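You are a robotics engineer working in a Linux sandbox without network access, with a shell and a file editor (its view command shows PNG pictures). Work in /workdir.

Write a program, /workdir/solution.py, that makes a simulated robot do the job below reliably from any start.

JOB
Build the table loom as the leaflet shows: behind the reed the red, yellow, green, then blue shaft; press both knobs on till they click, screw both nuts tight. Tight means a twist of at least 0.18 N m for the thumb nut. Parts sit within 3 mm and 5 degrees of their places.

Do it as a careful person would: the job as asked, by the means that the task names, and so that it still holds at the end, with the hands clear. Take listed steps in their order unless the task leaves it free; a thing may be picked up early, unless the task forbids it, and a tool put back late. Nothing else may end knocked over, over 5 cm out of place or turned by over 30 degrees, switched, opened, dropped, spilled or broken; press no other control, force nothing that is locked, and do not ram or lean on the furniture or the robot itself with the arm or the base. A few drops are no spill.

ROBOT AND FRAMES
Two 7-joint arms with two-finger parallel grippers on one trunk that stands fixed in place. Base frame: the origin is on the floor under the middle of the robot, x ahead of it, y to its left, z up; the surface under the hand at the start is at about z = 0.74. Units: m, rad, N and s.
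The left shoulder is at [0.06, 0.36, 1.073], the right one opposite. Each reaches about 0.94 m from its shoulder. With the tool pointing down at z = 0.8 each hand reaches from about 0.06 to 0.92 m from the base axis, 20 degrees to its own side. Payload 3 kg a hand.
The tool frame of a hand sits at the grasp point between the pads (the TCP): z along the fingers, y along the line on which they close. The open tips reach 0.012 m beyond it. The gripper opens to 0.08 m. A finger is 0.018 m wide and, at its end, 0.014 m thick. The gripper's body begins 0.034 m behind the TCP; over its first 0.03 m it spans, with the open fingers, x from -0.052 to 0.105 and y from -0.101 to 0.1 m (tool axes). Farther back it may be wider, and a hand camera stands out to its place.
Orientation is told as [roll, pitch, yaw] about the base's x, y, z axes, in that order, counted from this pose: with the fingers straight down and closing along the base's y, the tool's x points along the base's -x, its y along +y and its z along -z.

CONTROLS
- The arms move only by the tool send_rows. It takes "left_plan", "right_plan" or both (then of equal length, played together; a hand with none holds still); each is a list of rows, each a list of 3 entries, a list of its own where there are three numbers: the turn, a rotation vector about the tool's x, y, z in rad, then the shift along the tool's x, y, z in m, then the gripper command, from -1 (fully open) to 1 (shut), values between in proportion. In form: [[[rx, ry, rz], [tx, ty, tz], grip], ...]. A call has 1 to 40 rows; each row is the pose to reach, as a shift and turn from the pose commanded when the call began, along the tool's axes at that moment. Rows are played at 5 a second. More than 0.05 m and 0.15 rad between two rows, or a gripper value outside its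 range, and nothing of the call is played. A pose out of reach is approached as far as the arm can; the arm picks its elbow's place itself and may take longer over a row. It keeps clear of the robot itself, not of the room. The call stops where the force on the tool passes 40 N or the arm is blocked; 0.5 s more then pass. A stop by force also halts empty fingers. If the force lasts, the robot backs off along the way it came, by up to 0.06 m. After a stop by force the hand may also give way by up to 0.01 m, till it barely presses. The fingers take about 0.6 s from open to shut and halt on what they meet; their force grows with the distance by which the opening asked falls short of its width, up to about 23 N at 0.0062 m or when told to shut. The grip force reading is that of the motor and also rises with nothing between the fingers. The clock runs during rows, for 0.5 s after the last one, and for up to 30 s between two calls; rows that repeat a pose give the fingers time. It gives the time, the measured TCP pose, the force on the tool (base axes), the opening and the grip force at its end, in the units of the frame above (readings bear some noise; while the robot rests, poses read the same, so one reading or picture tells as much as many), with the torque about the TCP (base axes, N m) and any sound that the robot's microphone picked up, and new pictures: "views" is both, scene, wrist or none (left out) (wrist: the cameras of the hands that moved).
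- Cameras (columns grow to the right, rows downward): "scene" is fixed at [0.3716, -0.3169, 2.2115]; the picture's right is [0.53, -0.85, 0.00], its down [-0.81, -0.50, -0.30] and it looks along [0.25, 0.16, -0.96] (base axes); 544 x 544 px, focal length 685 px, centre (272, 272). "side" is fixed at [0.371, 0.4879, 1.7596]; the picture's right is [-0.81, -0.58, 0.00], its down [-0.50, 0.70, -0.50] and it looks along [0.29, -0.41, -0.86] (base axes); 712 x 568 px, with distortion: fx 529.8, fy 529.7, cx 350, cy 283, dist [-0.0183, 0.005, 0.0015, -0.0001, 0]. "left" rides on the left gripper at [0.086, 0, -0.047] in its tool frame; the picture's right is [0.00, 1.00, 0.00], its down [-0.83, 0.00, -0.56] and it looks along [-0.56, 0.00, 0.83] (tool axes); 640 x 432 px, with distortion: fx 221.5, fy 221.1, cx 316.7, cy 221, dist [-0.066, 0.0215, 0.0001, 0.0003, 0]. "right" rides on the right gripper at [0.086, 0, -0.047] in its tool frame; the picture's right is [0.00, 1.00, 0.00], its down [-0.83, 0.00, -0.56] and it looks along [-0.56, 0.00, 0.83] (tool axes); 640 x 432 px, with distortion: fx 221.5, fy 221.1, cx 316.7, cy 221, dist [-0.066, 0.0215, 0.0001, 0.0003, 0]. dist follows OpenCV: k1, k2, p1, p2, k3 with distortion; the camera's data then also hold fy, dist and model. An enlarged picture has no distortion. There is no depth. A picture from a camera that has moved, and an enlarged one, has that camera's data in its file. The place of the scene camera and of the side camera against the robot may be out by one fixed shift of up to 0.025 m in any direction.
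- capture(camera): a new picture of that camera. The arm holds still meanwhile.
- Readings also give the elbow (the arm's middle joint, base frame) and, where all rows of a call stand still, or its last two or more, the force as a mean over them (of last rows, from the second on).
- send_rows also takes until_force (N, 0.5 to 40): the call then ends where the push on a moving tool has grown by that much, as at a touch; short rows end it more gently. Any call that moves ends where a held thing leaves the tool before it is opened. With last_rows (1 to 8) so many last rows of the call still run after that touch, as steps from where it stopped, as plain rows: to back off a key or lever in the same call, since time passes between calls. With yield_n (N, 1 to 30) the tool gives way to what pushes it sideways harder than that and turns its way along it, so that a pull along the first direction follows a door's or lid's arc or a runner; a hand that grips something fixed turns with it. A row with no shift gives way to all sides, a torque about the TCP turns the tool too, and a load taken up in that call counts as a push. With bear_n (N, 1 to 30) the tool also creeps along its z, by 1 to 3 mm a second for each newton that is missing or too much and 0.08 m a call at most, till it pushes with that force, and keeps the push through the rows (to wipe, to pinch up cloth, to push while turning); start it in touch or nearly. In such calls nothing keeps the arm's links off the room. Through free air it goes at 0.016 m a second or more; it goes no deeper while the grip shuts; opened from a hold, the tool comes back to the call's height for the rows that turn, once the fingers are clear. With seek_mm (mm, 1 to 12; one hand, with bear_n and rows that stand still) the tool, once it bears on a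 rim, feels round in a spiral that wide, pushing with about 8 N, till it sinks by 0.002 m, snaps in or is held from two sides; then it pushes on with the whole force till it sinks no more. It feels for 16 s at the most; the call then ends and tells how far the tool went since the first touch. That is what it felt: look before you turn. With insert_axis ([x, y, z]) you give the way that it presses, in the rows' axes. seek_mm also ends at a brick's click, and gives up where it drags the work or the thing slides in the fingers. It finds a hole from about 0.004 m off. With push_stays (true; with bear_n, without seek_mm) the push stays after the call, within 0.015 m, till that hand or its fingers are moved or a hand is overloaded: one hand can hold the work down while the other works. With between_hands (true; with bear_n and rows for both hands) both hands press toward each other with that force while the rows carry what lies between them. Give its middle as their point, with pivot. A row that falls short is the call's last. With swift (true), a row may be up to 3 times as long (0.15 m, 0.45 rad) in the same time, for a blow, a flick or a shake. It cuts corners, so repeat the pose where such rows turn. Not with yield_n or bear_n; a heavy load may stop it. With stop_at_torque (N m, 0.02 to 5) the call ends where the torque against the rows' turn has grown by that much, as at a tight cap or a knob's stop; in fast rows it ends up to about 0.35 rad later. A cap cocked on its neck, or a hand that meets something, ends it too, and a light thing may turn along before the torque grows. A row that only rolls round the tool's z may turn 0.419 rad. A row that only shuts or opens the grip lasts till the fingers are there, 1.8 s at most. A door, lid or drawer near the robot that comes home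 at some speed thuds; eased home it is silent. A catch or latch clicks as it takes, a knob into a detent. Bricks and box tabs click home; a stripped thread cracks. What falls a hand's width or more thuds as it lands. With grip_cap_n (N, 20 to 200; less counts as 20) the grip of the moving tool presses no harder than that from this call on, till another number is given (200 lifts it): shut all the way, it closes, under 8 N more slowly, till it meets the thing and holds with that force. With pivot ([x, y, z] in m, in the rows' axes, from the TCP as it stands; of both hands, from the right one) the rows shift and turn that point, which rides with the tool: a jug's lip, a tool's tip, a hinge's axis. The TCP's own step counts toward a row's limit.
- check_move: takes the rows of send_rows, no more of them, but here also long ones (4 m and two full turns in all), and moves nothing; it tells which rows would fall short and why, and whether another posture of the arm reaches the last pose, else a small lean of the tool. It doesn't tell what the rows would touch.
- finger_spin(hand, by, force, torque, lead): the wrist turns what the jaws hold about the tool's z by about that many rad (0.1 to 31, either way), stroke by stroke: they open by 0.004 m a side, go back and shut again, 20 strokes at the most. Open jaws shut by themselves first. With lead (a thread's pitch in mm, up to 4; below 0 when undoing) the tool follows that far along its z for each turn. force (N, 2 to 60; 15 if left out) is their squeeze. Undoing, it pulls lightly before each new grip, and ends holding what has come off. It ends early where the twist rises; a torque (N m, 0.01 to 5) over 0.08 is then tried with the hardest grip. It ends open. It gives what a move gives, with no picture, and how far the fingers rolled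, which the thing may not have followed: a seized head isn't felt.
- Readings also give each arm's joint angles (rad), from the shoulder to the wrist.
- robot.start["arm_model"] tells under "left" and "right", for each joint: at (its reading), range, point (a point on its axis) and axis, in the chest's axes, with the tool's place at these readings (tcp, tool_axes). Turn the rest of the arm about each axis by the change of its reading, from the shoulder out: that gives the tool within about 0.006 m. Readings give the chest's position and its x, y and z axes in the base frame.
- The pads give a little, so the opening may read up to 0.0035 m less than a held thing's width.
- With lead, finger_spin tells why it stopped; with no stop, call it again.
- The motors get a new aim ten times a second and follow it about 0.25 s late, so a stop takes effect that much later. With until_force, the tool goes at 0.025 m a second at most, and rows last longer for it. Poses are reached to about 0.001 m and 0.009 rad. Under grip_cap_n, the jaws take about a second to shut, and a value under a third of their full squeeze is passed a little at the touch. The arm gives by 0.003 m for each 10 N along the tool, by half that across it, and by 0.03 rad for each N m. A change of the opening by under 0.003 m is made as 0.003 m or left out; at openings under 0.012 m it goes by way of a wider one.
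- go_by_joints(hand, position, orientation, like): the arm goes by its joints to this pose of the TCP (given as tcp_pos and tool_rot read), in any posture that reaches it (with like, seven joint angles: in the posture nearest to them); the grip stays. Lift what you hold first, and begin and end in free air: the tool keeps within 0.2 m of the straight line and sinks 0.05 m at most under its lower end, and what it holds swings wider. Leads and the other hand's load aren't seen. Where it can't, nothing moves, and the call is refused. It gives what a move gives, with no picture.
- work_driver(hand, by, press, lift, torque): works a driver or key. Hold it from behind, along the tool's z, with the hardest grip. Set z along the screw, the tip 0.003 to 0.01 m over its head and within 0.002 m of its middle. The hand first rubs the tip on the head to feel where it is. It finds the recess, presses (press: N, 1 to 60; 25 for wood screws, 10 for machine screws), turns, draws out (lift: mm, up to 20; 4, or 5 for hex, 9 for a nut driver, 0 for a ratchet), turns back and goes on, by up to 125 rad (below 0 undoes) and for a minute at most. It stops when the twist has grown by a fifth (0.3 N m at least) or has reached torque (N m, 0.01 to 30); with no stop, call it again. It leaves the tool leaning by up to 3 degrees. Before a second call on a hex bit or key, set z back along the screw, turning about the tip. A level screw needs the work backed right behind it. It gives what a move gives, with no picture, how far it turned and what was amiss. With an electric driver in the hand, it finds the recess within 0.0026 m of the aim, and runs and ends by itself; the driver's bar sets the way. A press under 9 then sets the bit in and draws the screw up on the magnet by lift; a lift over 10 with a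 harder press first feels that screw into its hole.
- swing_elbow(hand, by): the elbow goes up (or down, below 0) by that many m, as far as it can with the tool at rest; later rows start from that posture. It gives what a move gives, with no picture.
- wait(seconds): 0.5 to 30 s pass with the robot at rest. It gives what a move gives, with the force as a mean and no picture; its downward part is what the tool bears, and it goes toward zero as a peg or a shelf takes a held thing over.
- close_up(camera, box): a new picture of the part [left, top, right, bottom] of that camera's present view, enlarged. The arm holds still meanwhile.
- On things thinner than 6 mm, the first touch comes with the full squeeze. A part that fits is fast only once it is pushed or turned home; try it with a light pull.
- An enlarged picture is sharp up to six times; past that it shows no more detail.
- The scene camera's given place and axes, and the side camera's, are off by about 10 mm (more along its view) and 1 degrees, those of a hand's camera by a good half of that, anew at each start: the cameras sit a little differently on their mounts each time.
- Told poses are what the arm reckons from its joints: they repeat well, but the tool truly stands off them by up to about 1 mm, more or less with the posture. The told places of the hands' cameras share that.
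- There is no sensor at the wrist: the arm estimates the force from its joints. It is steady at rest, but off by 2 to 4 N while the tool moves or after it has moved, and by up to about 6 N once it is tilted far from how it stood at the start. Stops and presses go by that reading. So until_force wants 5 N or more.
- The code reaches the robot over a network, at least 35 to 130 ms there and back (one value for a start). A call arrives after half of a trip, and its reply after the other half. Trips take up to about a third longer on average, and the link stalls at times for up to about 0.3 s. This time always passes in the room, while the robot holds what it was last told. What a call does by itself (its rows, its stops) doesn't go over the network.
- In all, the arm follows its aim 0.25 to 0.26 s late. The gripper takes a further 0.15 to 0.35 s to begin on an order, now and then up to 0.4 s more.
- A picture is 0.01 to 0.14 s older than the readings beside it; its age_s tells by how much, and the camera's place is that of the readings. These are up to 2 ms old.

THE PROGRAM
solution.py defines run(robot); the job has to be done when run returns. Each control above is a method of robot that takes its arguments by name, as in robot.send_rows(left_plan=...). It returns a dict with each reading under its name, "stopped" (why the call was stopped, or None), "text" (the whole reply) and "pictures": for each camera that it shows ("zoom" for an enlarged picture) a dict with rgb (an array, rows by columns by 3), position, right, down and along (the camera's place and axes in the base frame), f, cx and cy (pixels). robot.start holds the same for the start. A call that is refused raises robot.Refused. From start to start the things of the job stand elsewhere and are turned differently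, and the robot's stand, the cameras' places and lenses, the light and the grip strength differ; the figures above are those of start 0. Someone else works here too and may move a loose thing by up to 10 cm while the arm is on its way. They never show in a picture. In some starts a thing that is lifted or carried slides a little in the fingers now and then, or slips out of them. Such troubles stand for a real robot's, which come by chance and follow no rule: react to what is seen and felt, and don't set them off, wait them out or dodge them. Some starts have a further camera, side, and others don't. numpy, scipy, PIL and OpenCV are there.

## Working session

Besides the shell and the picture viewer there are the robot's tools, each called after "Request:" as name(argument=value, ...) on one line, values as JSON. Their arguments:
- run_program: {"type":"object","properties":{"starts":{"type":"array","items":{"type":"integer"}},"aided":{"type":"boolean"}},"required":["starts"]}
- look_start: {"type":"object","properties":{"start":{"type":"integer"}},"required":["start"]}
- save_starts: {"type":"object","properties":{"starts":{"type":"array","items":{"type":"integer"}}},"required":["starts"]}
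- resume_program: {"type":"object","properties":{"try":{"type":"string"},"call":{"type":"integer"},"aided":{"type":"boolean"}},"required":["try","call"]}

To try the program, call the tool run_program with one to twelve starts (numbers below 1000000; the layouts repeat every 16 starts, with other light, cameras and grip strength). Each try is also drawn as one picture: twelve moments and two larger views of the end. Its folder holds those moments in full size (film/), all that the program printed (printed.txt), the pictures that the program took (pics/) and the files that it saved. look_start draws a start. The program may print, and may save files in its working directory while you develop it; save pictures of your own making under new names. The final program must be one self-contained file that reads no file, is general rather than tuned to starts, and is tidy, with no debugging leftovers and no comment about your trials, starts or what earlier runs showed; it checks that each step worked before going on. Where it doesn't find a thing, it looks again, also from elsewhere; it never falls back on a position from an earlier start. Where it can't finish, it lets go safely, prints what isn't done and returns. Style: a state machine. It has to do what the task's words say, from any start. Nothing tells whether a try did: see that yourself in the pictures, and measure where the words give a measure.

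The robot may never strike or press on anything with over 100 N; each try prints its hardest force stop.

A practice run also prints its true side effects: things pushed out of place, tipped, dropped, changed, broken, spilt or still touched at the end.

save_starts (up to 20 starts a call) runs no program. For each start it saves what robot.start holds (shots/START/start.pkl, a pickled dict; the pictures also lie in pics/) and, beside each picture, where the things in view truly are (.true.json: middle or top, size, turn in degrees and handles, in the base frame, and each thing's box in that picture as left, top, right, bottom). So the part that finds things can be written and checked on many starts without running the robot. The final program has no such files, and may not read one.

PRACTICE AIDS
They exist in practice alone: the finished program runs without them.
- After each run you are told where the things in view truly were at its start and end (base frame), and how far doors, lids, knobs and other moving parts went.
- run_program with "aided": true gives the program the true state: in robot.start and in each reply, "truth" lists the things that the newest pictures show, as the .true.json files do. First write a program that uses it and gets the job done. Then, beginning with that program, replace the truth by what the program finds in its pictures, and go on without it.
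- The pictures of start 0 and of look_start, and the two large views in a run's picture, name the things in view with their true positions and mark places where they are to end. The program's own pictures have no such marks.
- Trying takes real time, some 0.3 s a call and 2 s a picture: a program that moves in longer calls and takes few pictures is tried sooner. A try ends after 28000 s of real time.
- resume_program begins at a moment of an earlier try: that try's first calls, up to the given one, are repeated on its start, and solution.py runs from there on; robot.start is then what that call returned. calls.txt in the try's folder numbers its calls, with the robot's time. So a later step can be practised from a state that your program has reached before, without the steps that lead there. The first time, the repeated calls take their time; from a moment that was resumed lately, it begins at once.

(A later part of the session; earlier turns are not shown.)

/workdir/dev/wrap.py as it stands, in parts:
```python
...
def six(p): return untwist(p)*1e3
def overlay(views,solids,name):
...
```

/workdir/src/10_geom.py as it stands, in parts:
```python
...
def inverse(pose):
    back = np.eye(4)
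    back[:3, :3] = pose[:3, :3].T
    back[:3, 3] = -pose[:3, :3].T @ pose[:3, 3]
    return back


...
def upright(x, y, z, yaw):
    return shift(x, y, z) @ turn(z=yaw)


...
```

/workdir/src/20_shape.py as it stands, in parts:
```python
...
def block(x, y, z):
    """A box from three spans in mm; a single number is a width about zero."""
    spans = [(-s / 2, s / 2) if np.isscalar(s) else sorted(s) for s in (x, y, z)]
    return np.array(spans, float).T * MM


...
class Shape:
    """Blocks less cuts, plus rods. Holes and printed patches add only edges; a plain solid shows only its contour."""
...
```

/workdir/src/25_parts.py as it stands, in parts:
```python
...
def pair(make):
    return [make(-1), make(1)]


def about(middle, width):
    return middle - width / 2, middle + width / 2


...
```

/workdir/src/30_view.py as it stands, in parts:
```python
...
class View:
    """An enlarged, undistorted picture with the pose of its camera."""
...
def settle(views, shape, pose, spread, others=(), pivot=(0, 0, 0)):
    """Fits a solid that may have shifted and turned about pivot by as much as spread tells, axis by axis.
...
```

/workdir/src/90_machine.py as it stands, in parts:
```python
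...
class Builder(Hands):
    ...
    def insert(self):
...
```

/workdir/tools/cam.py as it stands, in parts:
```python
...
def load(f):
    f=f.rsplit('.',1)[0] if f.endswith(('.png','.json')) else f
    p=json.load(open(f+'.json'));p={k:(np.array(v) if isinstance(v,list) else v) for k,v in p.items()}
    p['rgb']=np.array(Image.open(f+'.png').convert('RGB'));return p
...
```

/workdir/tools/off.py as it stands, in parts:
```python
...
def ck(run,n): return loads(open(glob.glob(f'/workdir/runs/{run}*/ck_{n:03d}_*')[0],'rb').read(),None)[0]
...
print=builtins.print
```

```bash
cd /workdir && cat tools/off.py tools/build.py dev/wrap.py dev/p1.py dev/c5.py dev/c2.py; ls runs | tail -12; ls runs/035_start1001 | head -50
```

```text
"""from off import *: the program's names plus wrap helpers, offline"""
import sys;sys.path.insert(0,'/workdir/tools')
from dv import source,montage,survey,truth,SETS
CONF=dict(blob=None,stop=None,state=None)
exec(source()+open('/workdir/dev/wrap.py').read())
import glob
def ck(run,n): return loads(open(glob.glob(f'/workdir/runs/{run}*/ck_{n:03d}_*')[0],'rb').read(),None)[0]
import builtins
print=builtins.print
"""build.py [final] | [dev] [resume=RUNDIR:N] [stop=STATE[:count]] [x=dev/file.py] [state=NAME] [pics]"""
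import sys,glob,base64,pickle,os
os.chdir('/workdir')
src=''.join(open(f).read() for f in sorted(glob.glob('src/*.py')))
args=dict((a.split('=',1)+[''])[:2] for a in sys.argv[1:])
if 'final' in args:
    import re;src=re.sub(r'(?m)^ *note\(.*\n','',src)
    open('solution.py','w').write(src.rstrip()+'\n');sys.exit()
conf=dict(stop=args.get('stop'),state=args.get('state'),quiet='loud' not in args,blob=None)
if 'resume' in args:
    d,n=args['resume'].split(':');d=glob.glob(f'runs/{d}*')[0]
    f=glob.glob(f'{d}/ck_{int(n):03d}_*.pkl')[0];conf['blob']=base64.b64encode(open(f,'rb').read()).decode()
    print('resume',os.path.basename(d),os.path.basename(f))
src+='\n\nCONF=%r\n'%conf+open('dev/wrap.py').read()
if 'x' in args: src+='\n'+open(args['x']).read()
open('solution.py','w').write(src)
import pickle,base64,io,sys,time,traceback,types
from PIL import Image
np.set_printoptions(precision=1,suppress=True,linewidth=200)
class Proxy:
    def __init__(s,robot): s.r=robot;s.calls=0;s.start=robot.start;s.Refused=robot.Refused;s.t=0;s.last=None
    def __getattr__(s,n):
        f=getattr(s.r,n)
        def g(**k):
            s.calls+=1;r=f(**k);s.t=r.get('t',s.t);s.last=r
            if n!='check_move':
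                odd=[l for l in r['text'].split(chr(10)) if l and not l.startswith(('t:','left','right','chest','zoom','stopped'))]
                odd=[l for l in odd if not l.startswith(('fingers rolled','strokes','stops so far'))]
                if r.get('stopped') and 'as much as was asked' not in r['stopped']: odd.append(r['stopped'])
                if odd and n!='close_up': print('   TEXT',n,odd)
            return r
        return g
class Pk(pickle.Pickler):
    def persistent_id(s,o):
        if isinstance(o,Proxy): return 'robot'
        if isinstance(o,type) and o.__name__ in globals() and globals()[o.__name__] is o and o.__module__==Builder.__module__: return 'c:'+o.__name__
        if isinstance(o,Kind): return 'k:'+[n for n in KINDS if KINDS[n] is o][0]
        if isinstance(o,Shape):
            for d in ('SHAPES','STANDS'):
                for n,v in globals()[d].items():
                    if v is o: return 's:%s:%s'%(d,n)
class Un(pickle.Unpickler):
    def persistent_load(s,p):
        if p=='robot': return s.robot
        p=p.split(':')
        return globals()[p[1]] if p[0]=='c' else KINDS[p[1]] if p[0]=='k' else globals()[p[1]][p[2]]
def dumps(o):
    import zlib;b=io.BytesIO();Pk(b).dump(o);return zlib.compress(b.getvalue())
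def loads(b,robot):
    import zlib;u=Un(io.BytesIO(zlib.decompress(b)));u.robot=robot;return u.load()
def six(p): return untwist(p)*1e3
def overlay(views,solids,name):
    tiles=[]
    for v in views:
        img=np.ascontiguousarray(v.rgb.astype(np.uint8))
        for k,(shape,pose) in enumerate(solids):
            if v.load and v.load[0][0] is shape and apart(v.load[0][1],pose)[0]<.005: v=copy.copy(v);v.load=[]
            S=Sight(v,shape,pose,0.002,solids[:k]+solids[k+1:]);L=inverse(v.pose)@pose
            if not S.count: continue
            S.choose(L,0.0003)
            for p,o in zip(v.pixel(apply(L,S.points)),S.agreement(L)): cv2.circle(img,tuple(int(round(a*16)) for a in p),10,(0,255,0) if o else (255,0,0),-1,shift=4)
        tiles.append(cv2.resize(img,(640,432)) if img.shape[:2]!=(432,640) else img)
    while len(tiles)>3 and len(tiles)%3: tiles.append(tiles[0]*0)
    Image.fromarray(np.vstack([np.hstack(tiles[k:k+3]) for k in range(0,len(tiles),3)])).save('ov_%s.jpg'%name,quality=90)
def note(tag,*a):
    a=list(a);out=[]
    if len(a)>=2 and isinstance(a[-2],list) and a[-2] and isinstance(a[-2][0],View):
        overlay(a[-2],a[-1],'%03d_%s'%(P.calls,tag));a=a[:-2]
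    for x in a:
        if isinstance(x,np.ndarray) and x.shape==(4,4): x=six(x)
        out.append('%.2f'%x if isinstance(x,float) else str(x))
    print('  ',tag,*out)
class Stop(BaseException): pass
_print=print
def print(*a,**k):
    with open('log.txt','a') as f: _print(*a,file=f)
    if not CONF.get('quiet') or not str(a[0]).startswith(('  ','[')): _print(*a)
def run(robot):
    global P
    P=Proxy(robot);T0=time.time();n=0;state='survey'
    if CONF['blob']:
        b,state,n,P.calls=loads(base64.b64decode(CONF['blob']),P);state=CONF['state'] or state
        fresh={s.name:s for step in leaflet() for s in step}
        for step in b.steps:
            for s in step:
                for k,v in fresh[s.name].__dict__.items():
                    if k!='part' and (k in('pose','depth','drop') or not hasattr(s,k)): setattr(s,k,v)
    else: b=Builder(P)
    seen={};count=[n];stop=(CONF['stop'] or '').split(':')
    def hook(name):
        f=getattr(Builder,name)
        def g(self):
            seen[name]=seen.get(name,0)+1;count[0]+=1
            open('ck_%03d_%s_call%d.pkl'%(count[0],name,P.calls),'wb').write(dumps((self,name,count[0]-1,P.calls)))
            if name==stop[0] and seen[name]>=int((stop+['1'])[1]): print('STOP at',count[0],name,'call',P.calls);raise Stop
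            m=self.move
            print('[%d] %s c%d t%.0f'%(count[0],name,P.calls,P.t),(m.seat.name if m.seat else 'park '+m.part.name)+' '+m.arm.name[0] if m and name=='sight' else '')
            return f(self)
        setattr(Builder,name,g)
    for name in 'survey search choose sight take draw carry park aim insert screw brace align press release check inspect recover give_up'.split():
        if not hasattr(Builder,name): setattr(Builder,name,lambda s:'done')
        hook(name)
    try: b.run(state)
    except Stop: pass
    open('log_end.txt','w').write('real %.0f cpu %.0f'%(time.time()-T0,time.process_time()))
import sys;sys.path.insert(0,'tools')
from dv import *
exec(source(60))
import time
class R: start=pickle.load(open('shots/0/start.pkl','rb'))
arms=[Arm(R,h) for h in HANDS]
def bench_of(s):
    tb,found=pickle.load(open(f'tmp/found{s}.pkl','rb'));b=Bench(tb,found[0][2])
    for n,m,p in found[1:]: b.add(n,p)
    return b
def desc(m):
    g=m.grip;t=np.arctan2(g[2,0],-g[2,2])/DEG
    return '%s%.1f(t%.0f o%.0f%s)'%(m.arm.name[0].upper(),m.cost,t,g[0,3]*1e3,' l%.0f'%(m.lean/DEG) if m.lean else '')
if __name__=='__main__':
  xb,dy=float(sys.argv[1]),float(sys.argv[2])
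  for s in [SETS[int(a)] for a in sys.argv[3:]]:
    t0=time.time();b=bench_of(s);yc=b.named('reed')[0].pose[1,3];B=b.base.pose
    T=upright(xb,yc+dy,0.74,np.sign(yaw_of(B))*np.pi/2)
    swept=b.cells([[(b.base.shape,B),(b.base.shape,T)]],0.008)
    block_=[p for p in b.parts if p is not b.base and (b.cells([[(p.shape,p.pose)]])&swept).any()]
    line=['yc%.2f'%yc,'rev' if yaw_of(B)>0 else '','inway:'+','.join(p.name for p in block_)]
    for k,p in enumerate(block_):
        p.pose=upright(0.54,yc+0.56+0.07*k,0.74,0) if p.kind.round else upright(0.87,yc+0.3,0.74,np.pi/2)
    b.base.pose=T
    for step in leaflet():
      while step:
        res=[]
        for seat in step:
            best=None;parts=b.loose(seat.kind);opts=ways_to_put(arms,b,parts[0],T@seat.pose,seat)
            for p in parts:
                m=best_move(b,p,p.pose,opts,seat)
                if m and (not best or m.cost<best.cost): best=m
            res.append((best.cost if best else -1,seat,best,parts,opts))
        _,seat,best,parts,opts=max(res,key=lambda r:r[0]);step.remove(seat)
        p=best.part if best else parts[0]
        if not best or best.cost>2.5: line.append(seat.name.replace(' shaft','').replace(' roller','R').replace(' ','')[:9]+':'+(desc(best) if best else ('RELAY' if opts else 'NOPUT')))
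        p.pose=T@seat.pose;p.seat=seat
    print(s,'%.0fs'%(time.time()-t0),' '.join(line),flush=True)
import sys;sys.path.insert(0,'tools')
from off import *
for s in (1000,1001,1002,1003):
    f=sorted(glob.glob(f'runs/035_start{s}/ck_*choose*'))[0]
    b=loads(open(f,'rb').read(),None)[0];B=b.bench;arm=b.arms[1]
    print(s,[(p.name[:5],six(p.pose)[[0,1,5]].round().tolist()) for p in B.parts if p.kind.form in('roller','shaft')])
    rs=[p for p in B.parts if p.kind.form=='roller']
    for p in rs:
      for gone in (0,1):
        others=[q for q in rs if q is not p] if gone else []
        room=Room(B.solids(p,*others)+[B.table,(p.shape,p.pose)])
        line=[]
        for h in (-5,-2,1,4,7):
            best=(np.inf,)
            for roll in range(-40,41,2):
              for yaw in (0,np.pi):
                for spare in FINGER_ROOM:
                    tool=p.pose@turn(x=roll*DEG)@tool_at((0,0,h*MM),yaw)
                    c=strain(arm,room,[tool,backed(tool,.02),backed(tool,.045),raised(tool,.02)],0.031+2*spare)
                    best=min(best,(round(c,2),roll,spare))
            line.append((h,)+tuple(map(float,best)))
        print('  ',p.name,'other gone' if gone else 'both',line)
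import sys;sys.path.insert(0,'tools')
from off import *
from cam import load
import os
os.chdir('tmp')
fs=sorted(glob.glob('/workdir/runs/035_start1001/pics/0*_zoom.png'))
def V(n): return View(load(fs[n]))
base=upright(0.78,-0.1,0.74,-90.3*DEG)
for k in (0,8,16):
    first=[V(k+n) for n in range(4)]
    for a in (0,2): first[a].white=first[a+1].white=table_white(first[a])
    first[1].white=first[3].white=np.zeros(3)+first[0].white*0
    first[1].white=first[0].white;first[3].white=first[2].white
    tb=table_bounds(first);g=rough_place(first,KINDS['base'],tb);print(k,'rough',six(g))
    views=[V(k+4+n) for n in range(4)]
    for v in views: v.white=first[2].white
    g2=rough_place(views,KINDS["base"], g[:2, 3] + [[-0.12], [0.12]]);print('  rough2',six(g2))
    for guess in (g,g2,base):
      for flip in (0,np.pi):
        mount,pose,merit=calibrate(views,SHAPES['base'],guess@turn(z=flip))
        print('   ',six(mount),six(pose),round(merit,2))
    for v in views: v.pose=v.told@twist(np.array([ -4.3,   8.9,   9.7, -12.8,  -2.2,  -3.5])*1e-3)
    overlay(views,[(SHAPES['base'],upright(0.7799,-0.1001,0.739,-1.5764))],'r%d'%k)
027_start1
028_start1
029_start1
030_start1
031_start1
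032_start1
033_start1
034_start1
035_start1000
035_start1001
035_start1002
035_start1003
calls.txt
ck_001_survey_call0.pkl
ck_002_recover_call15.pkl
ck_003_survey_call17.pkl
ck_004_recover_call32.pkl
ck_005_survey_call34.pkl
ck_006_choose_call79.pkl
ck_007_sight_call79.pkl
ck_008_take_call83.pkl
ck_009_carry_call86.pkl
ck_010_park_call88.pkl
ck_011_choose_call92.pkl
ck_012_sight_call92.pkl
ck_013_take_call95.pkl
ck_014_carry_call98.pkl
ck_015_park_call100.pkl
ck_016_choose_call104.pkl
ck_017_sight_call104.pkl
ck_018_take_call110.pkl
ck_019_draw_call113.pkl
ck_020_search_call117.pkl
ck_021_choose_call124.pkl
ck_022_sight_call124.pkl
ck_023_take_call129.pkl
ck_024_carry_call132.pkl
ck_025_aim_call135.pkl
ck_026_insert_call145.pkl
ck_027_release_call151.pkl
ck_028_check_call153.pkl
ck_029_choose_call156.pkl
ck_030_sight_call156.pkl
ck_031_take_call161.pkl
ck_032_carry_call164.pkl
ck_033_aim_call166.pkl
ck_034_insert_call176.pkl
ck_035_aim_call181.pkl
ck_036_insert_call191.pkl
ck_037_insert_call196.pkl
ck_038_release_call201.pkl
ck_039_check_call203.pkl
ck_040_choose_call206.pkl
ck_041_sight_call206.pkl
ck_042_take_call211.pkl
ck_043_carry_call214.pkl
ck_044_aim_call216.pkl
ck_045_insert_call226.pkl
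ck_046_recover_call227.pkl
ck_047_choose_call230.pkl
ck_048_search_call230.pkl
ck_049_choose_call261.pkl
```

```bash
cd /workdir && ls shots/1001 shots/1001/pics && cat shots/1001/pics/*scene*.true.json | head -150; du -sh runs; df -h . | tail -1
```

```text
shots/1001:
pics
start.pkl

shots/1001/pics:
000_left.json
000_left.png
000_left.true.json
000_right.json
000_right.png
000_right.true.json
000_scene.json
000_scene.png
000_scene.true.json
000_side.json
000_side.png
000_side.true.json
{"time_s": 0.0, "things": [{"name": "loom base", "centre": [0.78, -0.1, 0.753], "size": [0.27, 0.324, 0.026], "yaw": -90.0, "tilt": 0, "foot_top_z": [0.74, 0.766], "box": [195, 204, 347, 350]}, {"name": "loom side", "centre": [0.851, 0.338, 0.79], "size": [0.016, 0.3, 0.1], "yaw": -90.0, "tilt": 0, "foot_top_z": [0.74, 0.84], "box": [136, 113, 220, 197]}, {"name": "breast beam", "centre": [0.683, 0.097, 0.753], "size": [0.268, 0.016, 0.026], "yaw": -1.0, "tilt": 0, "foot_top_z": [0.74, 0.766], "box": [158, 217, 233, 286]}, {"name": "castle post", "centre": [0.785, -0.529, 0.837], "size": [0.022, 0.106, 0.194], "yaw": -109.0, "tilt": 0, "foot_top_z": [0.74, 0.934], "box": [374, 361, 436, 396]}, {"name": "loom side", "centre": [0.824, 0.43, 0.79], "size": [0.016, 0.3, 0.1], "yaw": -74.0, "tilt": 0, "foot_top_z": [0.74, 0.84], "box": [125, 94, 185, 183]}, {"name": "breast beam", "centre": [0.776, 0.145, 0.753], "size": [0.268, 0.016, 0.026], "yaw": 0.0, "tilt": 0, "foot_top_z": [0.74, 0.766], "box": [172, 186, 244, 253]}, {"name": "castle post", "centre": [0.903, -0.601, 0.837], "size": [0.022, 0.106, 0.194], "yaw": -103.0, "tilt": 0, "foot_top_z": [0.74, 0.934], "box": [425, 344, 491, 383]}, {"name": "cloth roller", "centre": [0.588, -0.423, 0.761], "size": [0.031, 0.031, 0.264], "yaw":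 0.0, "tilt": 90, "foot_top_z": [0.743, 0.779], "box": [273, 372, 354, 451]}, {"name": "warp roller", "centre": [0.662, -0.423, 0.761], "size": [0.031, 0.031, 0.264], "yaw": 180.0, "tilt": 90, "foot_top_z": [0.743, 0.779], "box": [292, 351, 373, 428]}, {"name": "red heddle shaft", "centre": [0.84, -0.39, 0.797], "size": [0.166, 0.006, 0.105], "yaw": -90.0, "tilt": 0, "foot_top_z": [0.745, 0.85], "box": [342, 299, 402, 352]}, {"name": "yellow heddle shaft", "centre": [0.756, -0.39, 0.797], "size": [0.166, 0.006, 0.105], "yaw": -90.0, "tilt": 0, "foot_top_z": [0.745, 0.85], "box": [321, 323, 380, 376]}, {"name": "green heddle shaft", "centre": [0.882, -0.39, 0.797], "size": [0.166, 0.006, 0.105], "yaw": -90.0, "tilt": 0, "foot_top_z": [0.745, 0.85], "box": [352, 287, 413, 340]}, {"name": "blue heddle shaft", "centre": [0.798, -0.39, 0.797], "size": [0.166, 0.006, 0.105], "yaw": -90.0, "tilt": 0, "foot_top_z": [0.745, 0.85], "box": [331, 311, 391, 364]}, {"name": "loom reed", "centre": [0.924, -0.39, 0.812], "size": [0.17, 0.008, 0.135], "yaw": -90.0, "tilt": 0, "foot_top_z": [0.745, 0.88], "box": [361, 271, 428, 330]}, {"name": "reed cap", "centre": [0.74, 0.19, 0.752], "size": [0.19, 0.022, 0.024], "yaw": 177.0, "tilt": 0, "foot_top_z": [0.74, 0.764], "box": [163, 194, 217, 242]}, {"name": "castle top", "centre": [0.845, 0.255, 0.748], "size": [0.212, 0.044, 0.016], "yaw": -6.0, "tilt": 0, "foot_top_z": [0.74, 0.756], "box": [167, 156, 233, 208]}]}1.4G	runs
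/dev/vda        252G  3.1G   79G   4% /
```

```bash
cd /workdir && ls runs/035_start1001/ | grep ov_ ; ls runs/035_start1001/film; cat runs/035_start1001/log.txt | head -150
```

```text
ov_079_stock.jpg
ov_083_sight.jpg
ov_095_sight.jpg
ov_110_sight.jpg
ov_124_found base.jpg
ov_129_sight.jpg
ov_144_aim.jpg
ov_156_examine.jpg
ov_161_sight.jpg
ov_175_aim.jpg
ov_190_aim.jpg
ov_206_examine.jpg
ov_211_sight.jpg
ov_225_aim.jpg
ov_237_search.jpg
ov_261_stock.jpg
ov_265_sight.jpg
ov_279_aim.jpg
ov_292_examine.jpg
ov_315_stock.jpg
ov_337_stock.jpg
ov_360_stock.jpg
ov_384_stock.jpg
ov_407_stock.jpg
ov_429_stock.jpg
ov_452_stock.jpg
ov_475_stock.jpg
ov_498_stock.jpg
ov_523_stock.jpg
ov_546_stock.jpg
ov_569_stock.jpg
00_0s.png
01_44s.png
02_75s.png
03_119s.png
04_205s.png
05_256s.png
06_356s.png
07_447s.png
08_618s.png
09_855s.png
10_949s.png
11_1091s.png
[1] survey c0 t0 
Setback: the right camera does not make out the base
[2] recover c15 t21 
[3] survey c17 t32 
Setback: the right camera does not make out the base
[4] recover c32 t54 
[5] survey c34 t65 
   stock []
[6] choose c79 t149 
[7] sight c79 t149 park knob l
   sight 0.77 [-1.3  0.6 -0.7  0.  -0.   0. ]
[8] take c83 t189 
   take 33.00 [-0.1  0.   0.1  2.   2.   3.2]
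[9] carry c86 t195 
   carry 33.00
[10] park c88 t200 
   held 0.96 [ 0.8  0.1 -1.3  0.1  7.4  0. ]
   park [-0.6 -0.7 -0.6  4.1 -3.6  2.2] [-1.5 -1.8  2.8]
[11] choose c92 t205 
[12] sight c92 t205 park nut r
   sight 0.88 [-0.6 -0.1 -0.3 -0.   0.   0. ]
[13] take c95 t214 
   take 24.60 [-0.4 -0.2 -0.3  1.   2.  -5. ]
[14] carry c98 t220 
   carry 24.60
[15] park c100 t226 
   held 0.93 [  2.3   0.1  -2.1   0.  -11.3   0. ]
   park [ 0.1 -1.1 -0.3 -7.  -3.2 -4.7] [1.  0.5 1.1]
[16] choose c104 t230 
[17] sight c104 t230 park base l
   sight 0.96 [-0.2 -1.   0.3  0.6  0.9 -0.2]
[18] take c110 t242 
   take 36.60 [-0.7  0.   0.1  2.2 -3.  -3.9]
[19] draw c113 t248 
   draw 37.00 None [0.1 0.3 0.5]
[20] search c117 t260 
   found base 0.92 [-0.6 10.8 -0.8  5.6 -2.3 15.9]
[21] choose c124 t277 
[22] sight c124 t277 right side l
   sight 0.78 [-2.1  0.5 -0.8  0.1 -0.6 -1.1]
[23] take c129 t286 
   take 15.90 [-0.3  0.5  0.4 -2.1 -2.2  3.4]
[24] carry c132 t292 
   carry 15.90
[25] aim c135 t301 
   held 0.95 [ 0.5  0.2  0.3  0.  -3.5 -2.3]
   held 0.98 [ 0.2  0.  -0.1  0.1 -0.5 -0.9]
   base 0.90 [-0.2  0.2  0.4  4.9  0.6 -3.5]
   aim
   goal [0. 0. 0. 0. 0. 0.]
[26] insert c145 t307 
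   over [-0.1 -0.5 18.9  0.9  2.6  0.3]
   held 0.97 [-0.1 -0.  -0.3  0.1  2.6 -0.4]
   sink False [0.1 0.2 9.  2.9 1.2 0.2] [9.2 8.8] [ 0.7 -0.9 -0.8]
   held 1.00 [ 0.3  0.1 -0.   0.  -0.8 -1.2]
   sink False [ 0.4 -0.1 -0.2  2.  -0.6  0.9] [-0.3 -0.1] [-0.4 -1.8  0. ]
[27] release c151 t312 
[28] check c153 t315 
   examine right side 0.99 [ 0.3 -0.1 -0.7  0.9 -1.8 -1.1]
[29] choose c156 t315 
[30] sight c156 t315 left side l
   sight 0.91 [ 1.6 -0.3 -0.3  0.2 -0.2 -1.1]
[31] take c161 t321 
   take 15.90 [-0.1 -0.2  0.5  2.8 -1.5 -3.9]
[32] carry c164 t327 
   carry 15.90
[33] aim c166 t332 
   held 0.82 [ 0.4  0.3  0.  -0.  -3.4 -2.5]
   held 0.88 [-0.6  0.3 -0.4  0.1  1.7 -2.1]
   base 0.84 [ 0.  -2.3 -0.3  2.4 -0.8 -1.1]
   aim
   goal [0. 0. 0. 0. 0. 0.]
[34] insert c176 t340 
   over [-0.3  0.5 19.2  2.6  1.6 -1.9]
   held 0.87 [ 0.2 -0.2  0.1  0.3  5.1  0.4]
   sink False [ 0.8  0.1 11.5  1.8 18.6  0.3] [14.3  8.7] [ 0.1 -1.1  2.6]
[35] aim c181 t344 
   held 0.88 [ 0.1 -0.2  0.   0.3  0.5 -0. ]
   held 0.89 [-0.4  0.  -0.3 -0.1  0.8 -0.1]
   base 0.88 [ 0.1  0.1  0.2 -1.8  0.8  0.5]
   aim
   goal [0. 0. 0. 0. 0. 0.]
[36] insert c191 t351 
   over [-0.1  0.3 18.8 -3.6 -4.9 -6.1]
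   held 0.90 [-0.2  0.1  0.1  0.1  3.1 -0.7]
   sink True [ 0.6  0.3 13.6 -3.4  0.2 -1.9] [13.6 13.5] [-1.5  0.4 -3. ]
[37] insert c196 t356 
   over [ 1.  -0.  18.7 -5.4  0.2 -2.2]
   held 0.89 [-0.  -0.1  0.   0.2  0.5 -0.2]
   sink False [ 1.   0.5 10.2  1.7  5.7  0.8] [11.   9.3] [-0.1 -1.  -2. ]
   held 0.88 [ 0.   0.1  0.3  0.  -1.5 -0.4]
   sink False [ 1.4  0.3  0.   1.7  1.2 -1.6] [ 0.2 -0.2] [-0.7 -0.8 -0.1]
[38] release c201 t360 
[39] check c203 t363 
   examine left side 1.00 [ 1.3  0.  -0.8  1.5 -1.9 -0.1]
[40] choose c206 t363 
[41] sight c206 t363 warp roller r
   sight 0.72 [-0.8 -0.1  0.   0.  -0.4 -0.8]
[42] take c211 t374 
   take 30.10 [ 0.4 -0.3 -0.2  1.7  2.5  0.4]
[43] carry c214 t380 
   carry 30.10
[44] aim c216 t386 
   held 0.87 [ 0.2 -0.  -3.8 -0.  -0.2 -0.5]
   held 0.87 [-0.1 -0.  -0.  -0.   0.3 -0.6]
   base 0.88 [ 0.2  1.9  0.1 -1.1 -1.1  1.8]
   host 0.90 [ 0.1 -0.5  0.1  0.1  0.2  2.6]
   host 0.89 [ 0.   0.3 -0.2  5.  -1.1 -0.4]
   aim
   goal [ 0.3 -0.   0.  -0.   0.   0.9]
   TEXT send_rows ['stopped in row 5 (right hand): the held thing left the tool; the commanded pose is now the measured one']
[45] insert c226 t392 
Setback: the warp roller has slipped out of the fingers
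[46] recover c227 t394 
[47] choose c230 t400 
[48] search c230 t400 
   search False
   stock ['warp roller']
[49] choose c261 t461 
[50] sight c261 t461 cloth roller r
   sight 0.64 [-0.6 -0.2 -0.3 -0.  -0.2 -0.7]
[51] take c265 t470 
   take 29.90 [-0.  -0.2 -0.3  4.   4.5 -0.7]
[52] carry c268 t476 
   carry 29.90
[53] aim c270 t482 
   held 0.85 [ 0.3  0.4  0.1  0.1 -0.4 -0.5]
   held 0.87 [ 0.2 -0.2  0.1 -0.  -0.5  0.6]
   base 0.84 [ 0.5  0.1 -0.1  0.   1.4  1.2]
   host 0.94 [-0.2 -0.2  0.1 -0.7 -0.2 -0.5]
   host 0.76 [-0.1  0.1 -0.1  3.4 -0.9  2. ]
   aim
   goal [ 0.2 -0.2 -0.1 -0.   0.   0.2]
[54] insert c280 t488 
   over [-0.2 -0.5 39.6 -0.4 -1.7 -0.1]
   held 0.86 [-0.1  0.4 -0.1  0.1 -0.3  0.1]
   sink False [-0.6  0.4 29.1 -0.3 -2.1  0. ] [28.8 29.4] [-0.2  0.7 -0.5]
   held 0.92 [ 0.1 -0.5  0.5 -0.1 -1.6  0.8]
   sink False [-0.8 -0.1  0.2 -0.4 -3.6  0.8] [-0.2  0.7] [0.9 0.  0.3]
[55] release c287 t495 
[56] check c289 t498 
   examine cloth roller 0.91 [-0.9 -0.1  0.2 -0.  -2.8 -0. ]
[57] choose c292 t498 
[58] search c292 t498 
   stock ['warp roller']
Setback: no warp roller is in sight
[59] recover c315 t544 
[60] choose c316 t551 
[61] search c316 t551 
   stock ['warp roller']
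```

View /workdir/runs/035_start1001/ov_211_sight.jpg

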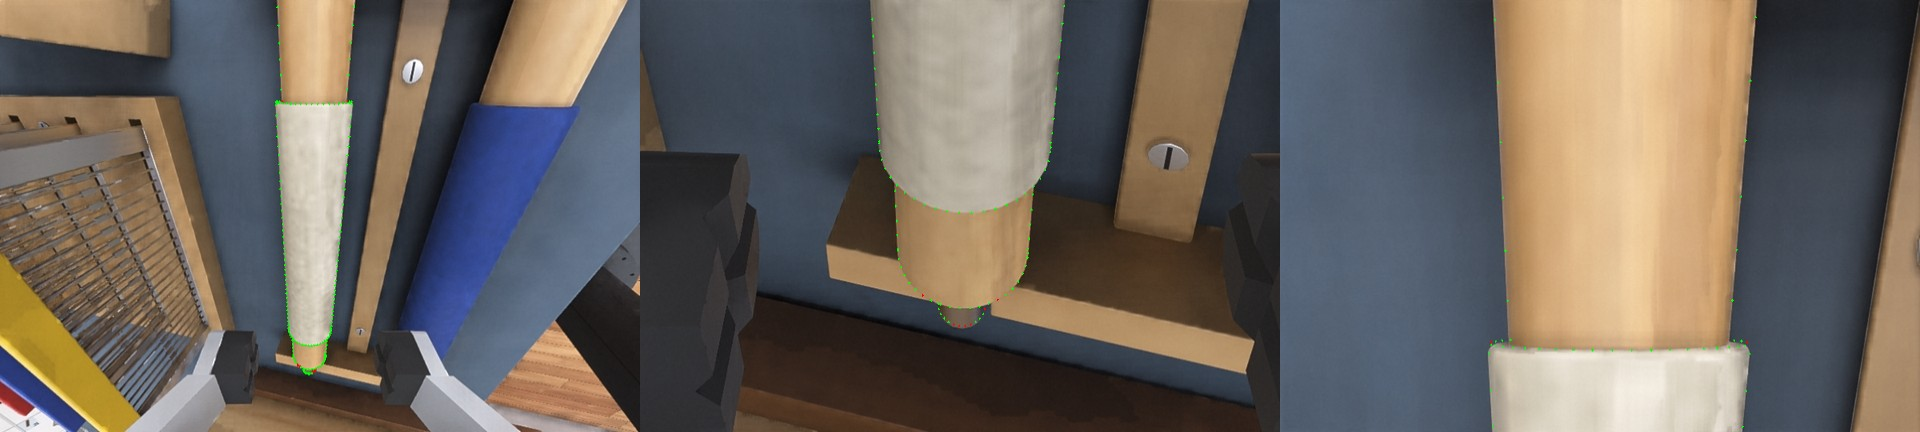

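View /workdir/runs/035_start1001/ov_265_sight.jpg

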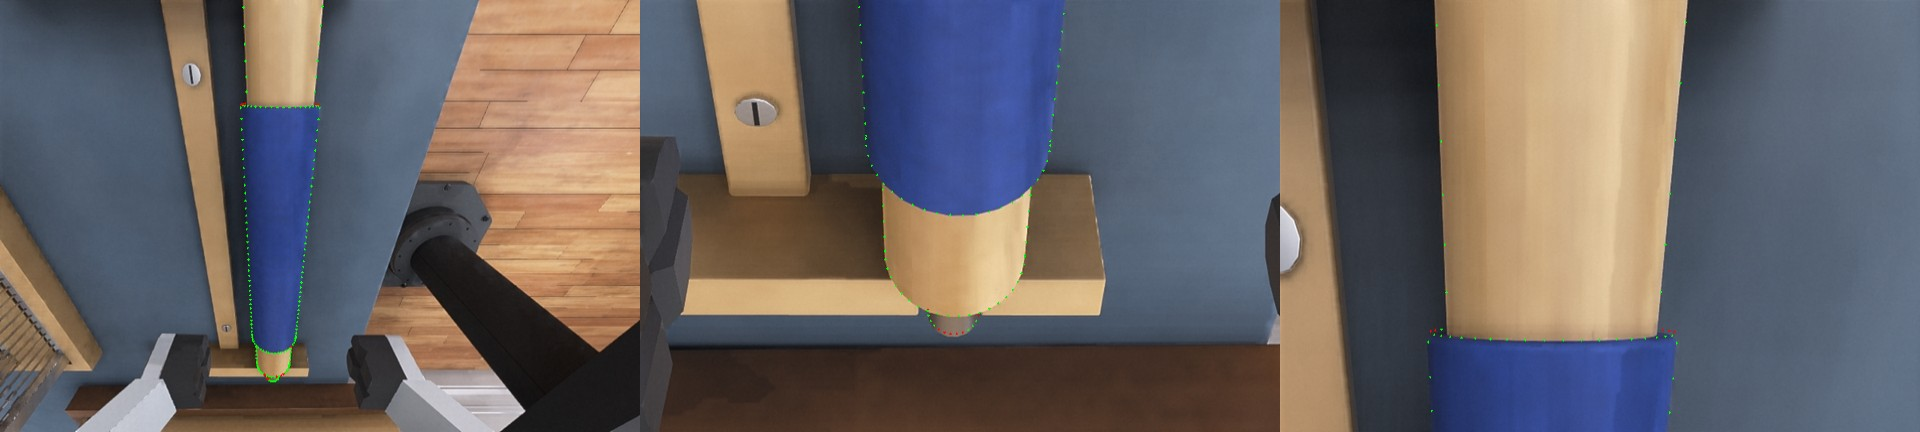

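```bash
cd /workdir && ls runs/035_start1001/pics | head -5; grep -n "close_up" runs/035_start1001/calls.txt | awk -F: '{print NR": "$0}' | sed -n '60,125p' | cut -c1-120; cat tools/cam.py
```

```text
000_left.json
000_left.png
000_right.json
000_right.png
000_scene.json
60: 159:159 320.9 s close_up
61: 160:160 321.0 s close_up
62: 161:161 321.1 s close_up
63: 169:169 335.1 s close_up
64: 170:170 335.2 s close_up
65: 171:171 335.3 s close_up
66: 173:173 337.3 s close_up
67: 174:174 337.4 s close_up
68: 175:175 337.5 s close_up
69: 179:179 342.1 s close_up
70: 184:184 347.0 s close_up
71: 185:185 347.1 s close_up
72: 186:186 347.1 s close_up
73: 188:188 349.2 s close_up
74: 189:189 349.2 s close_up
75: 190:190 349.3 s close_up
76: 195:195 354.8 s close_up
77: 199:199 358.3 s close_up
78: 201:201 359.8 s close_up
79: 204:204 363.0 s close_up
80: 205:205 363.1 s close_up
81: 206:206 363.1 s close_up
82: 209:209 373.7 s close_up
83: 210:210 373.8 s close_up
84: 211:211 373.9 s close_up
85: 219:219 388.0 s close_up
86: 220:220 388.1 s close_up
87: 221:221 388.2 s close_up
88: 223:223 390.0 s close_up
89: 224:224 390.1 s close_up
90: 225:225 390.2 s close_up
91: 234:234 407.7 s close_up
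92: 237:237 414.5 s close_up
93: 241:241 425.2 s close_up
94: 243:243 427.6 s close_up
95: 246:246 434.4 s close_up
96: 251:251 444.5 s close_up
97: 253:253 447.0 s close_up
98: 255:255 449.6 s close_up
99: 258:258 456.4 s close_up
100: 261:261 460.8 s close_up
101: 263:263 469.9 s close_up
102: 264:264 469.9 s close_up
103: 265:265 470.0 s close_up
104: 273:273 484.2 s close_up
105: 274:274 484.4 s close_up
106: 275:275 484.4 s close_up
107: 277:277 486.2 s close_up
108: 278:278 486.3 s close_up
109: 279:279 486.4 s close_up
110: 285:285 492.9 s close_up
111: 287:287 494.9 s close_up
112: 290:290 498.3 s close_up
113: 291:291 498.3 s close_up
114: 292:292 498.4 s close_up
115: 296:296 509.1 s close_up
116: 298:298 511.6 s close_up
117: 301:301 518.4 s close_up
118: 306:306 528.5 s close_up
119: 308:308 530.9 s close_up
120: 310:310 533.4 s close_up
121: 313:313 540.3 s close_up
122: 315:315 543.7 s close_up
123: 319:319 558.1 s close_up
124: 321:321 560.6 s close_up
125: 323:323 563.0 s close_up
import json,numpy as np,cv2
from PIL import Image
np.set_printoptions(precision=4,suppress=True,linewidth=160)
def load(f):
    f=f.rsplit('.',1)[0] if f.endswith(('.png','.json')) else f
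    p=json.load(open(f+'.json'));p={k:(np.array(v) if isinstance(v,list) else v) for k,v in p.items()}
    p['rgb']=np.array(Image.open(f+'.png').convert('RGB'));return p
def back(p,u,v,z):
    K=np.array([[p['f'],0,p['cx']],[0,p.get('fy',p['f']),p['cy']],[0,0,1.]])
    x=cv2.undistortPoints(np.array([[[u,v]]],float),K,np.array(p.get('dist',np.zeros(5)),float))[0,0]
    d=x[0]*p['right']+x[1]*p['down']+p['along'];return p['position']+d*(z-p['position'][2])/d[2]
```

```bash
cd /workdir && cat > dev/c6.py <<'E'
import sys;sys.path.insert(0,'tools')
from off import *
from cam import load
import os
b=ck('035_start1001',42);arm=b.arms[1]
fs=sorted(glob.glob('/workdir/runs/035_start1001/pics/*_zoom.png'))
os.chdir('tmp')
vs=[View(load(fs[n-1]),arm.mount) for n in (82,83,84,101,102,103)]
for v in vs:
    v.own=[]
rs=[p for p in b.bench.parts if p.kind.form=='roller']
print([six(p.pose) for p in rs])
mid=upright(0.625,-0.423,0.7395,-np.pi/2)
others=[(p.shape,p.pose) for p in rs]
for w in (10,12,14,16):
  for h in (3,4,5,6,8):
    S=Shape([block(213,w,(0,h))])
    pose,m=settle(vs,S,mid,np.array([.001,.002,.0003,.001,.001,.004]),others)
    print(w,h,round(m,2),six(inverse(mid)@pose))
for L in (120,124,128):
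  for H in (26,28,30,32):
    S=Shape(pair(lambda s: block(about(113*s,16),L,(0,H))))
    pose,m=settle(vs,S,mid,np.array([.002,.002,.0003,.001,.001,.004]),others)
    print('ends',L,H,round(m,2),six(inverse(mid)@pose))
S=Shape([block(213,14,(0,4))]+pair(lambda s: block(about(113*s,16),124,(0,28))))
overlay(vs,[(S,mid)]+others,'rail')
E
OMP_NUM_THREADS=1 python3 dev/c6.py
```

```text
[array([  588.5,  -415.7,   760.2,    -0.2,    -0.2, -1572.6]), array([  662. ,  -415. ,   760. ,    -0.5,    -0.5, -1573.6])]
10 3 0.33 [ 0.1 -2.5  0.1  0.   0.1  2.9]
10 4 0.32 [ 0.  -2.8  0.2  0.   0.  -0.8]
10 5 0.34 [ 0.  -2.8  0.1  0.  -0.  -2. ]
10 6 0.34 [ 0.  -2.8 -0.1  0.  -0.  -2.4]
10 8 0.5 [-0.1 -2.1  0.1  0.  -0.   1.4]
12 3 0.36 [ 0.   2.2  0.2 -0.   0.  -2.2]
12 4 0.38 [ 0.   2.   0.2 -0.  -0.  -4.3]
12 5 0.39 [ 0.   1.9  0.  -0.  -0.  -3.9]
12 6 0.37 [-0.1  1.8 -0.1 -0.   0.  -2.5]
12 8 0.54 [-0.2  1.9 -0.  -0.   0.  -4.1]
14 3 0.33 [-0.   0.7 -0.  -0.   0.  -2.2]
14 4 0.34 [-0.   0.8  0.1 -0.   0.  -2.3]
14 5 0.36 [-0.   0.8  0.1 -0.   0.  -2.2]
14 6 0.4 [-0.1  0.7 -0.1 -0.   0.1 -2.4]
14 8 0.54 [-0.2  0.1 -0.   0.   0.1 -1.9]
16 3 0.62 [ 0.   0.2  0.4 -0.   0.1 -1.7]
16 4 0.66 [ 0.   0.1  0.3 -0.   0.1 -2.1]
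16 5 0.64 [ 0.1  0.1 -0.  -0.  -0.  -2.9]
16 6 0.65 [-0.1  0.1 -0.1  0.  -0.1 -3.4]
16 8 0.81 [-0.3  0.  -0.1 -0.  -0.  -4.5]
ends 120 26 0.32 [-2.   2.9  0.1  0.1  0.1 -0.2]
ends 120 28 0.33 [ 1.2  2.  -0.   0.1 -0.   0.1]
ends 120 30 0.35 [ 0.   2.3  0.   0.1  0.  -0.2]
ends 120 32 0.32 [ 3.  -2.1 -0.1  0.  -0.1  1.3]
ends 124 26 0.36 [-2.2 -1.1  0.   0.   0.   1.2]
ends 124 28 0.36 [ 1.3 -0.5  0.1  0.1  0.1  0.8]
ends 124 30 0.43 [ 0.3 -0.4  0.1  0.1  0.2  0.4]
ends 124 32 0.48 [ 2.7 -0.3 -0.3  0.  -0.3  0.9]
ends 128 26 0.52 [-1.9  0.3  0.2  0.1  0.2  0.6]
ends 128 28 0.4 [ 1.1  0.7 -0.1  0.1 -0.1  0.5]
ends 128 30 0.35 [-0.  -1.5 -0.   0.  -0.   1.1]
ends 128 32 0.25 [-2.1  0.9  0.1  0.1  0.1  1. ]
```

```bash
cd /workdir && for s in 1000 1001 1002 1003; do echo == $s; grep -nE "Setback|TEXT|sight c" runs/035_start$s/log.txt | cut -c1-170 | awk 'NR<=75'; done
```

```text
== 1000
4:[3] sight c46 t82 park base l
13:[8] sight c63 t149 park base l
22:[13] sight c81 t182 right side l
44:[21] sight c110 t215 left side l
88:[34] sight c170 t275 warp roller r
319:Setback: the warp roller does not go in
322:[86] sight c467 t548 warp roller r
553:Setback: the warp roller does not go in
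556:[138] sight c761 t813 warp roller r
679:   TEXT send_rows ['stops so far: 1, the hardest at 41 N', 'stopped in row 4 (right hand): the force on the tool passed its limit at 41 N (the readings are from after
680:   TEXT send_rows ['stops so far: 1, the hardest at 41 N']
681:   TEXT send_rows ['stops so far: 1, the hardest at 41 N']
682:   TEXT send_rows ['stops so far: 1, the hardest at 41 N']
683:   TEXT send_rows ['stops so far: 1, the hardest at 41 N']
685:   TEXT send_rows ['stops so far: 1, the hardest at 41 N']
688:   TEXT send_rows ['stops so far: 1, the hardest at 41 N']
690:   TEXT send_rows ['stops so far: 1, the hardest at 41 N']
691:   TEXT send_rows ['stops so far: 1, the hardest at 41 N']
692:   TEXT send_rows ['stops so far: 1, the hardest at 41 N']
693:   TEXT send_rows ['stops so far: 1, the hardest at 41 N']
694:   TEXT send_rows ['stops so far: 1, the hardest at 41 N']
695:   TEXT send_rows ['stops so far: 1, the hardest at 41 N']
697:   TEXT send_rows ['stops so far: 1, the hardest at 41 N']
700:   TEXT send_rows ['stops so far: 1, the hardest at 41 N']
702:   TEXT send_rows ['stops so far: 1, the hardest at 41 N']
703:   TEXT send_rows ['stops so far: 1, the hardest at 41 N']
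704:   TEXT send_rows ['stops so far: 1, the hardest at 41 N']
705:   TEXT send_rows ['stops so far: 1, the hardest at 41 N']
707:   TEXT send_rows ['stops so far: 1, the hardest at 41 N']
710:   TEXT send_rows ['stops so far: 1, the hardest at 41 N']
712:   TEXT send_rows ['stops so far: 1, the hardest at 41 N']
713:   TEXT send_rows ['stops so far: 1, the hardest at 41 N']
714:   TEXT send_rows ['stops so far: 1, the hardest at 41 N']
715:   TEXT send_rows ['stops so far: 1, the hardest at 41 N']
716:   TEXT send_rows ['stops so far: 1, the hardest at 41 N']
717:   TEXT send_rows ['stops so far: 1, the hardest at 41 N']
719:   TEXT send_rows ['stops so far: 1, the hardest at 41 N']
722:   TEXT send_rows ['stops so far: 1, the hardest at 41 N']
724:   TEXT send_rows ['stops so far: 1, the hardest at 41 N']
725:   TEXT send_rows ['stops so far: 1, the hardest at 41 N']
727:   TEXT send_rows ['stops so far: 1, the hardest at 41 N']
730:Setback: the loom is not where it was
732:   TEXT send_rows ['stops so far: 1, the hardest at 41 N']
733:   TEXT send_rows ['stops so far: 1, the hardest at 41 N']
734:   TEXT send_rows ['stops so far: 1, the hardest at 41 N']
735:   TEXT send_rows ['stops so far: 1, the hardest at 41 N']
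736:   TEXT send_rows ['stops so far: 1, the hardest at 41 N']
737:   TEXT send_rows ['stops so far: 1, the hardest at 41 N']
740:   TEXT send_rows ['stops so far: 1, the hardest at 41 N']
741:   TEXT send_rows ['stops so far: 1, the hardest at 41 N']
742:   TEXT send_rows ['stops so far: 1, the hardest at 41 N']
743:   TEXT send_rows ['stops so far: 1, the hardest at 41 N']
746:[173] sight c986 t1028 warp roller r
747:   TEXT send_rows ['stops so far: 1, the hardest at 41 N']
748:   TEXT send_rows ['stops so far: 1, the hardest at 41 N']
751:   TEXT send_rows ['stops so far: 1, the hardest at 41 N']
752:   TEXT send_rows ['stops so far: 1, the hardest at 41 N']
753:   TEXT send_rows ['stops so far: 1, the hardest at 41 N']
756:   TEXT send_rows ['stops so far: 1, the hardest at 41 N']
757:   TEXT send_rows ['stops so far: 1, the hardest at 41 N']
758:   TEXT send_rows ['stops so far: 1, the hardest at 41 N']
761:   TEXT send_rows ['stops so far: 1, the hardest at 41 N']
762:   TEXT send_rows ['stops so far: 1, the hardest at 41 N']
763:   TEXT send_rows ['stops so far: 1, the hardest at 41 N']
765:   TEXT send_rows ['stops so far: 1, the hardest at 41 N']
768:Setback: the loom is not where it was
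770:   TEXT send_rows ['stops so far: 1, the hardest at 41 N']
771:   TEXT send_rows ['stops so far: 1, the hardest at 41 N']
772:   TEXT send_rows ['stops so far: 1, the hardest at 41 N']
773:   TEXT send_rows ['stops so far: 1, the hardest at 41 N']
774:   TEXT send_rows ['stops so far: 1, the hardest at 41 N']
775:   TEXT send_rows ['stops so far: 1, the hardest at 41 N']
778:   TEXT send_rows ['stops so far: 1, the hardest at 41 N']
779:   TEXT send_rows ['stops so far: 1, the hardest at 41 N']
780:   TEXT send_rows ['stops so far: 1, the hardest at 41 N']
== 1001
2:Setback: the right camera does not make out the base
5:Setback: the right camera does not make out the base
10:[7] sight c79 t149 park knob l
20:[12] sight c92 t205 park nut r
30:[17] sight c104 t230 park base l
39:[22] sight c124 t277 right side l
61:[30] sight c156 t315 left side l
97:[41] sight c206 t363 warp roller r
111:   TEXT send_rows ['stopped in row 5 (right hand): the held thing left the tool; the commanded pose is now the measured one']
113:Setback: the warp roller has slipped out of the fingers
120:[50] sight c261 t461 cloth roller r
146:Setback: no warp roller is in sight
151:Setback: no warp roller is in sight
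156:Setback: no warp roller is in sight
161:Setback: no warp roller is in sight
166:Setback: no warp roller is in sight
171:Setback: no warp roller is in sight
176:Setback: no warp roller is in sight
181:Setback: no warp roller is in sight
186:Setback: no warp roller is in sight
191:Setback: no warp roller is in sight
196:Setback: no warp roller is in sight
201:Setback: no warp roller is in sight
== 1002
4:[3] sight c46 t84 park knob l
8:Setback: the knob is not between the fingers
14:[9] sight c62 t152 park knob l
24:[14] sight c73 t178 park base l
33:[19] sight c90 t216 left side l
79:[32] sight c150 t279 right side l
121:[44] sight c206 t333 warp roller r
145:[52] sight c238 t378 cloth roller r
169:[60] sight c270 t421 cloth knob l
191:   TEXT send_rows ['heard: snap']
199:[69] sight c311 t491 warp knob l
219:   TEXT send_rows ['heard: snap']
227:[78] sight c347 t549 front beam l
277:[90] sight c405 t609 back beam l
327:[102] sight c464 t667 right post r
349:[110] sight c497 t715 left post r
371:[118] sight c528 t754 red shaft r
395:[126] sight c558 t792 yellow shaft r
400:   TEXT send_rows ['stopped in row 5 (right hand): the held thing left the tool; the commanded pose is now the measured one']
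401:Setback: the yellow shaft has slipped out of the fingers
407:[133] sight c574 t824 yellow shaft r
431:[141] sight c604 t862 green shaft r
455:[149] sight c633 t900 blue shaft r
483:[157] sight c677 t951 castle top l
488:   TEXT send_rows ['stopped in row 4 (left hand): the held thing left the tool; the commanded pose is now the measured one']
489:Setback: the castle top has slipped out of the fingers
495:[164] sight c696 t994 castle top l
519:[172] sight c725 t1029 left nut l
596:   TEXT finger_spin ['the twist at the wrist rose to the torque asked for']
601:   TEXT finger_spin ['the twist at the wrist rose to the torque asked for']
603:Setback: the left nut does not get tight
610:[195] sight c845 t1601 left nut l
681:   TEXT finger_spin ['heard: thud', 'the grip shut on nothing']
683:   TEXT finger_spin ['the jaws are shut, and hold nothing']
685:   TEXT finger_spin ['the jaws are shut, and hold nothing']
687:   TEXT finger_spin ['the jaws are shut, and hold nothing']
689:   TEXT finger_spin ['the jaws are shut, and hold nothing']
691:   TEXT finger_spin ['the jaws are shut, and hold nothing']
693:   TEXT finger_spin ['the jaws are shut, and hold nothing']
695:Setback: the left nut does not get tight
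702:Setback: no hand can bring the left nut to its place
705:Setback: no hand can bring the left nut to its place
708:Setback: no hand can bring the left nut to its place
711:Setback: no hand can bring the left nut to its place
714:Setback: no hand can bring the left nut to its place
717:Setback: no hand can bring the left nut to its place
720:Setback: no hand can bring the left nut to its place
723:Setback: no hand can bring the left nut to its place
726:Setback: no hand can bring the left nut to its place
729:Setback: no hand can bring the left nut to its place
== 1003
4:[3] sight c47 t82 park knob l
14:[8] sight c59 t135 park base l
23:[13] sight c77 t176 park base r
32:[18] sight c93 t207 right side l
243:Setback: the right side does not go in
246:[70] sight c400 t483 right side l
302:[85] sight c477 t554 left side l
324:[93] sight c508 t589 warp roller r
348:[101] sight c538 t627 cloth roller r
372:[109] sight c571 t663 warp knob r
395:   TEXT send_rows ['heard: snap']
403:[118] sight c612 t727 cloth knob r
425:   TEXT send_rows ['heard: snap']
433:[127] sight c650 t788 back beam l
457:Setback: no hand can bring the front beam to its place
460:Setback: no hand can bring the front beam to its place
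463:Setback: no hand can bring the front beam to its place
466:Setback: no hand can bring the front beam to its place
469:Setback: no hand can bring the front beam to its place
472:Setback: no hand can bring the front beam to its place
475:Setback: no hand can bring the front beam to its place
478:Setback: no hand can bring the front beam to its place
481:Setback: no hand can bring the front beam to its place
484:Setback: no hand can bring the front beam to its place
487:Setback: no hand can bring the front beam to its place
490:Setback: no hand can bring the front beam to its place
493:Setback: no hand can bring the front beam to its place
496:Setback: no hand can bring the front beam to its place
```

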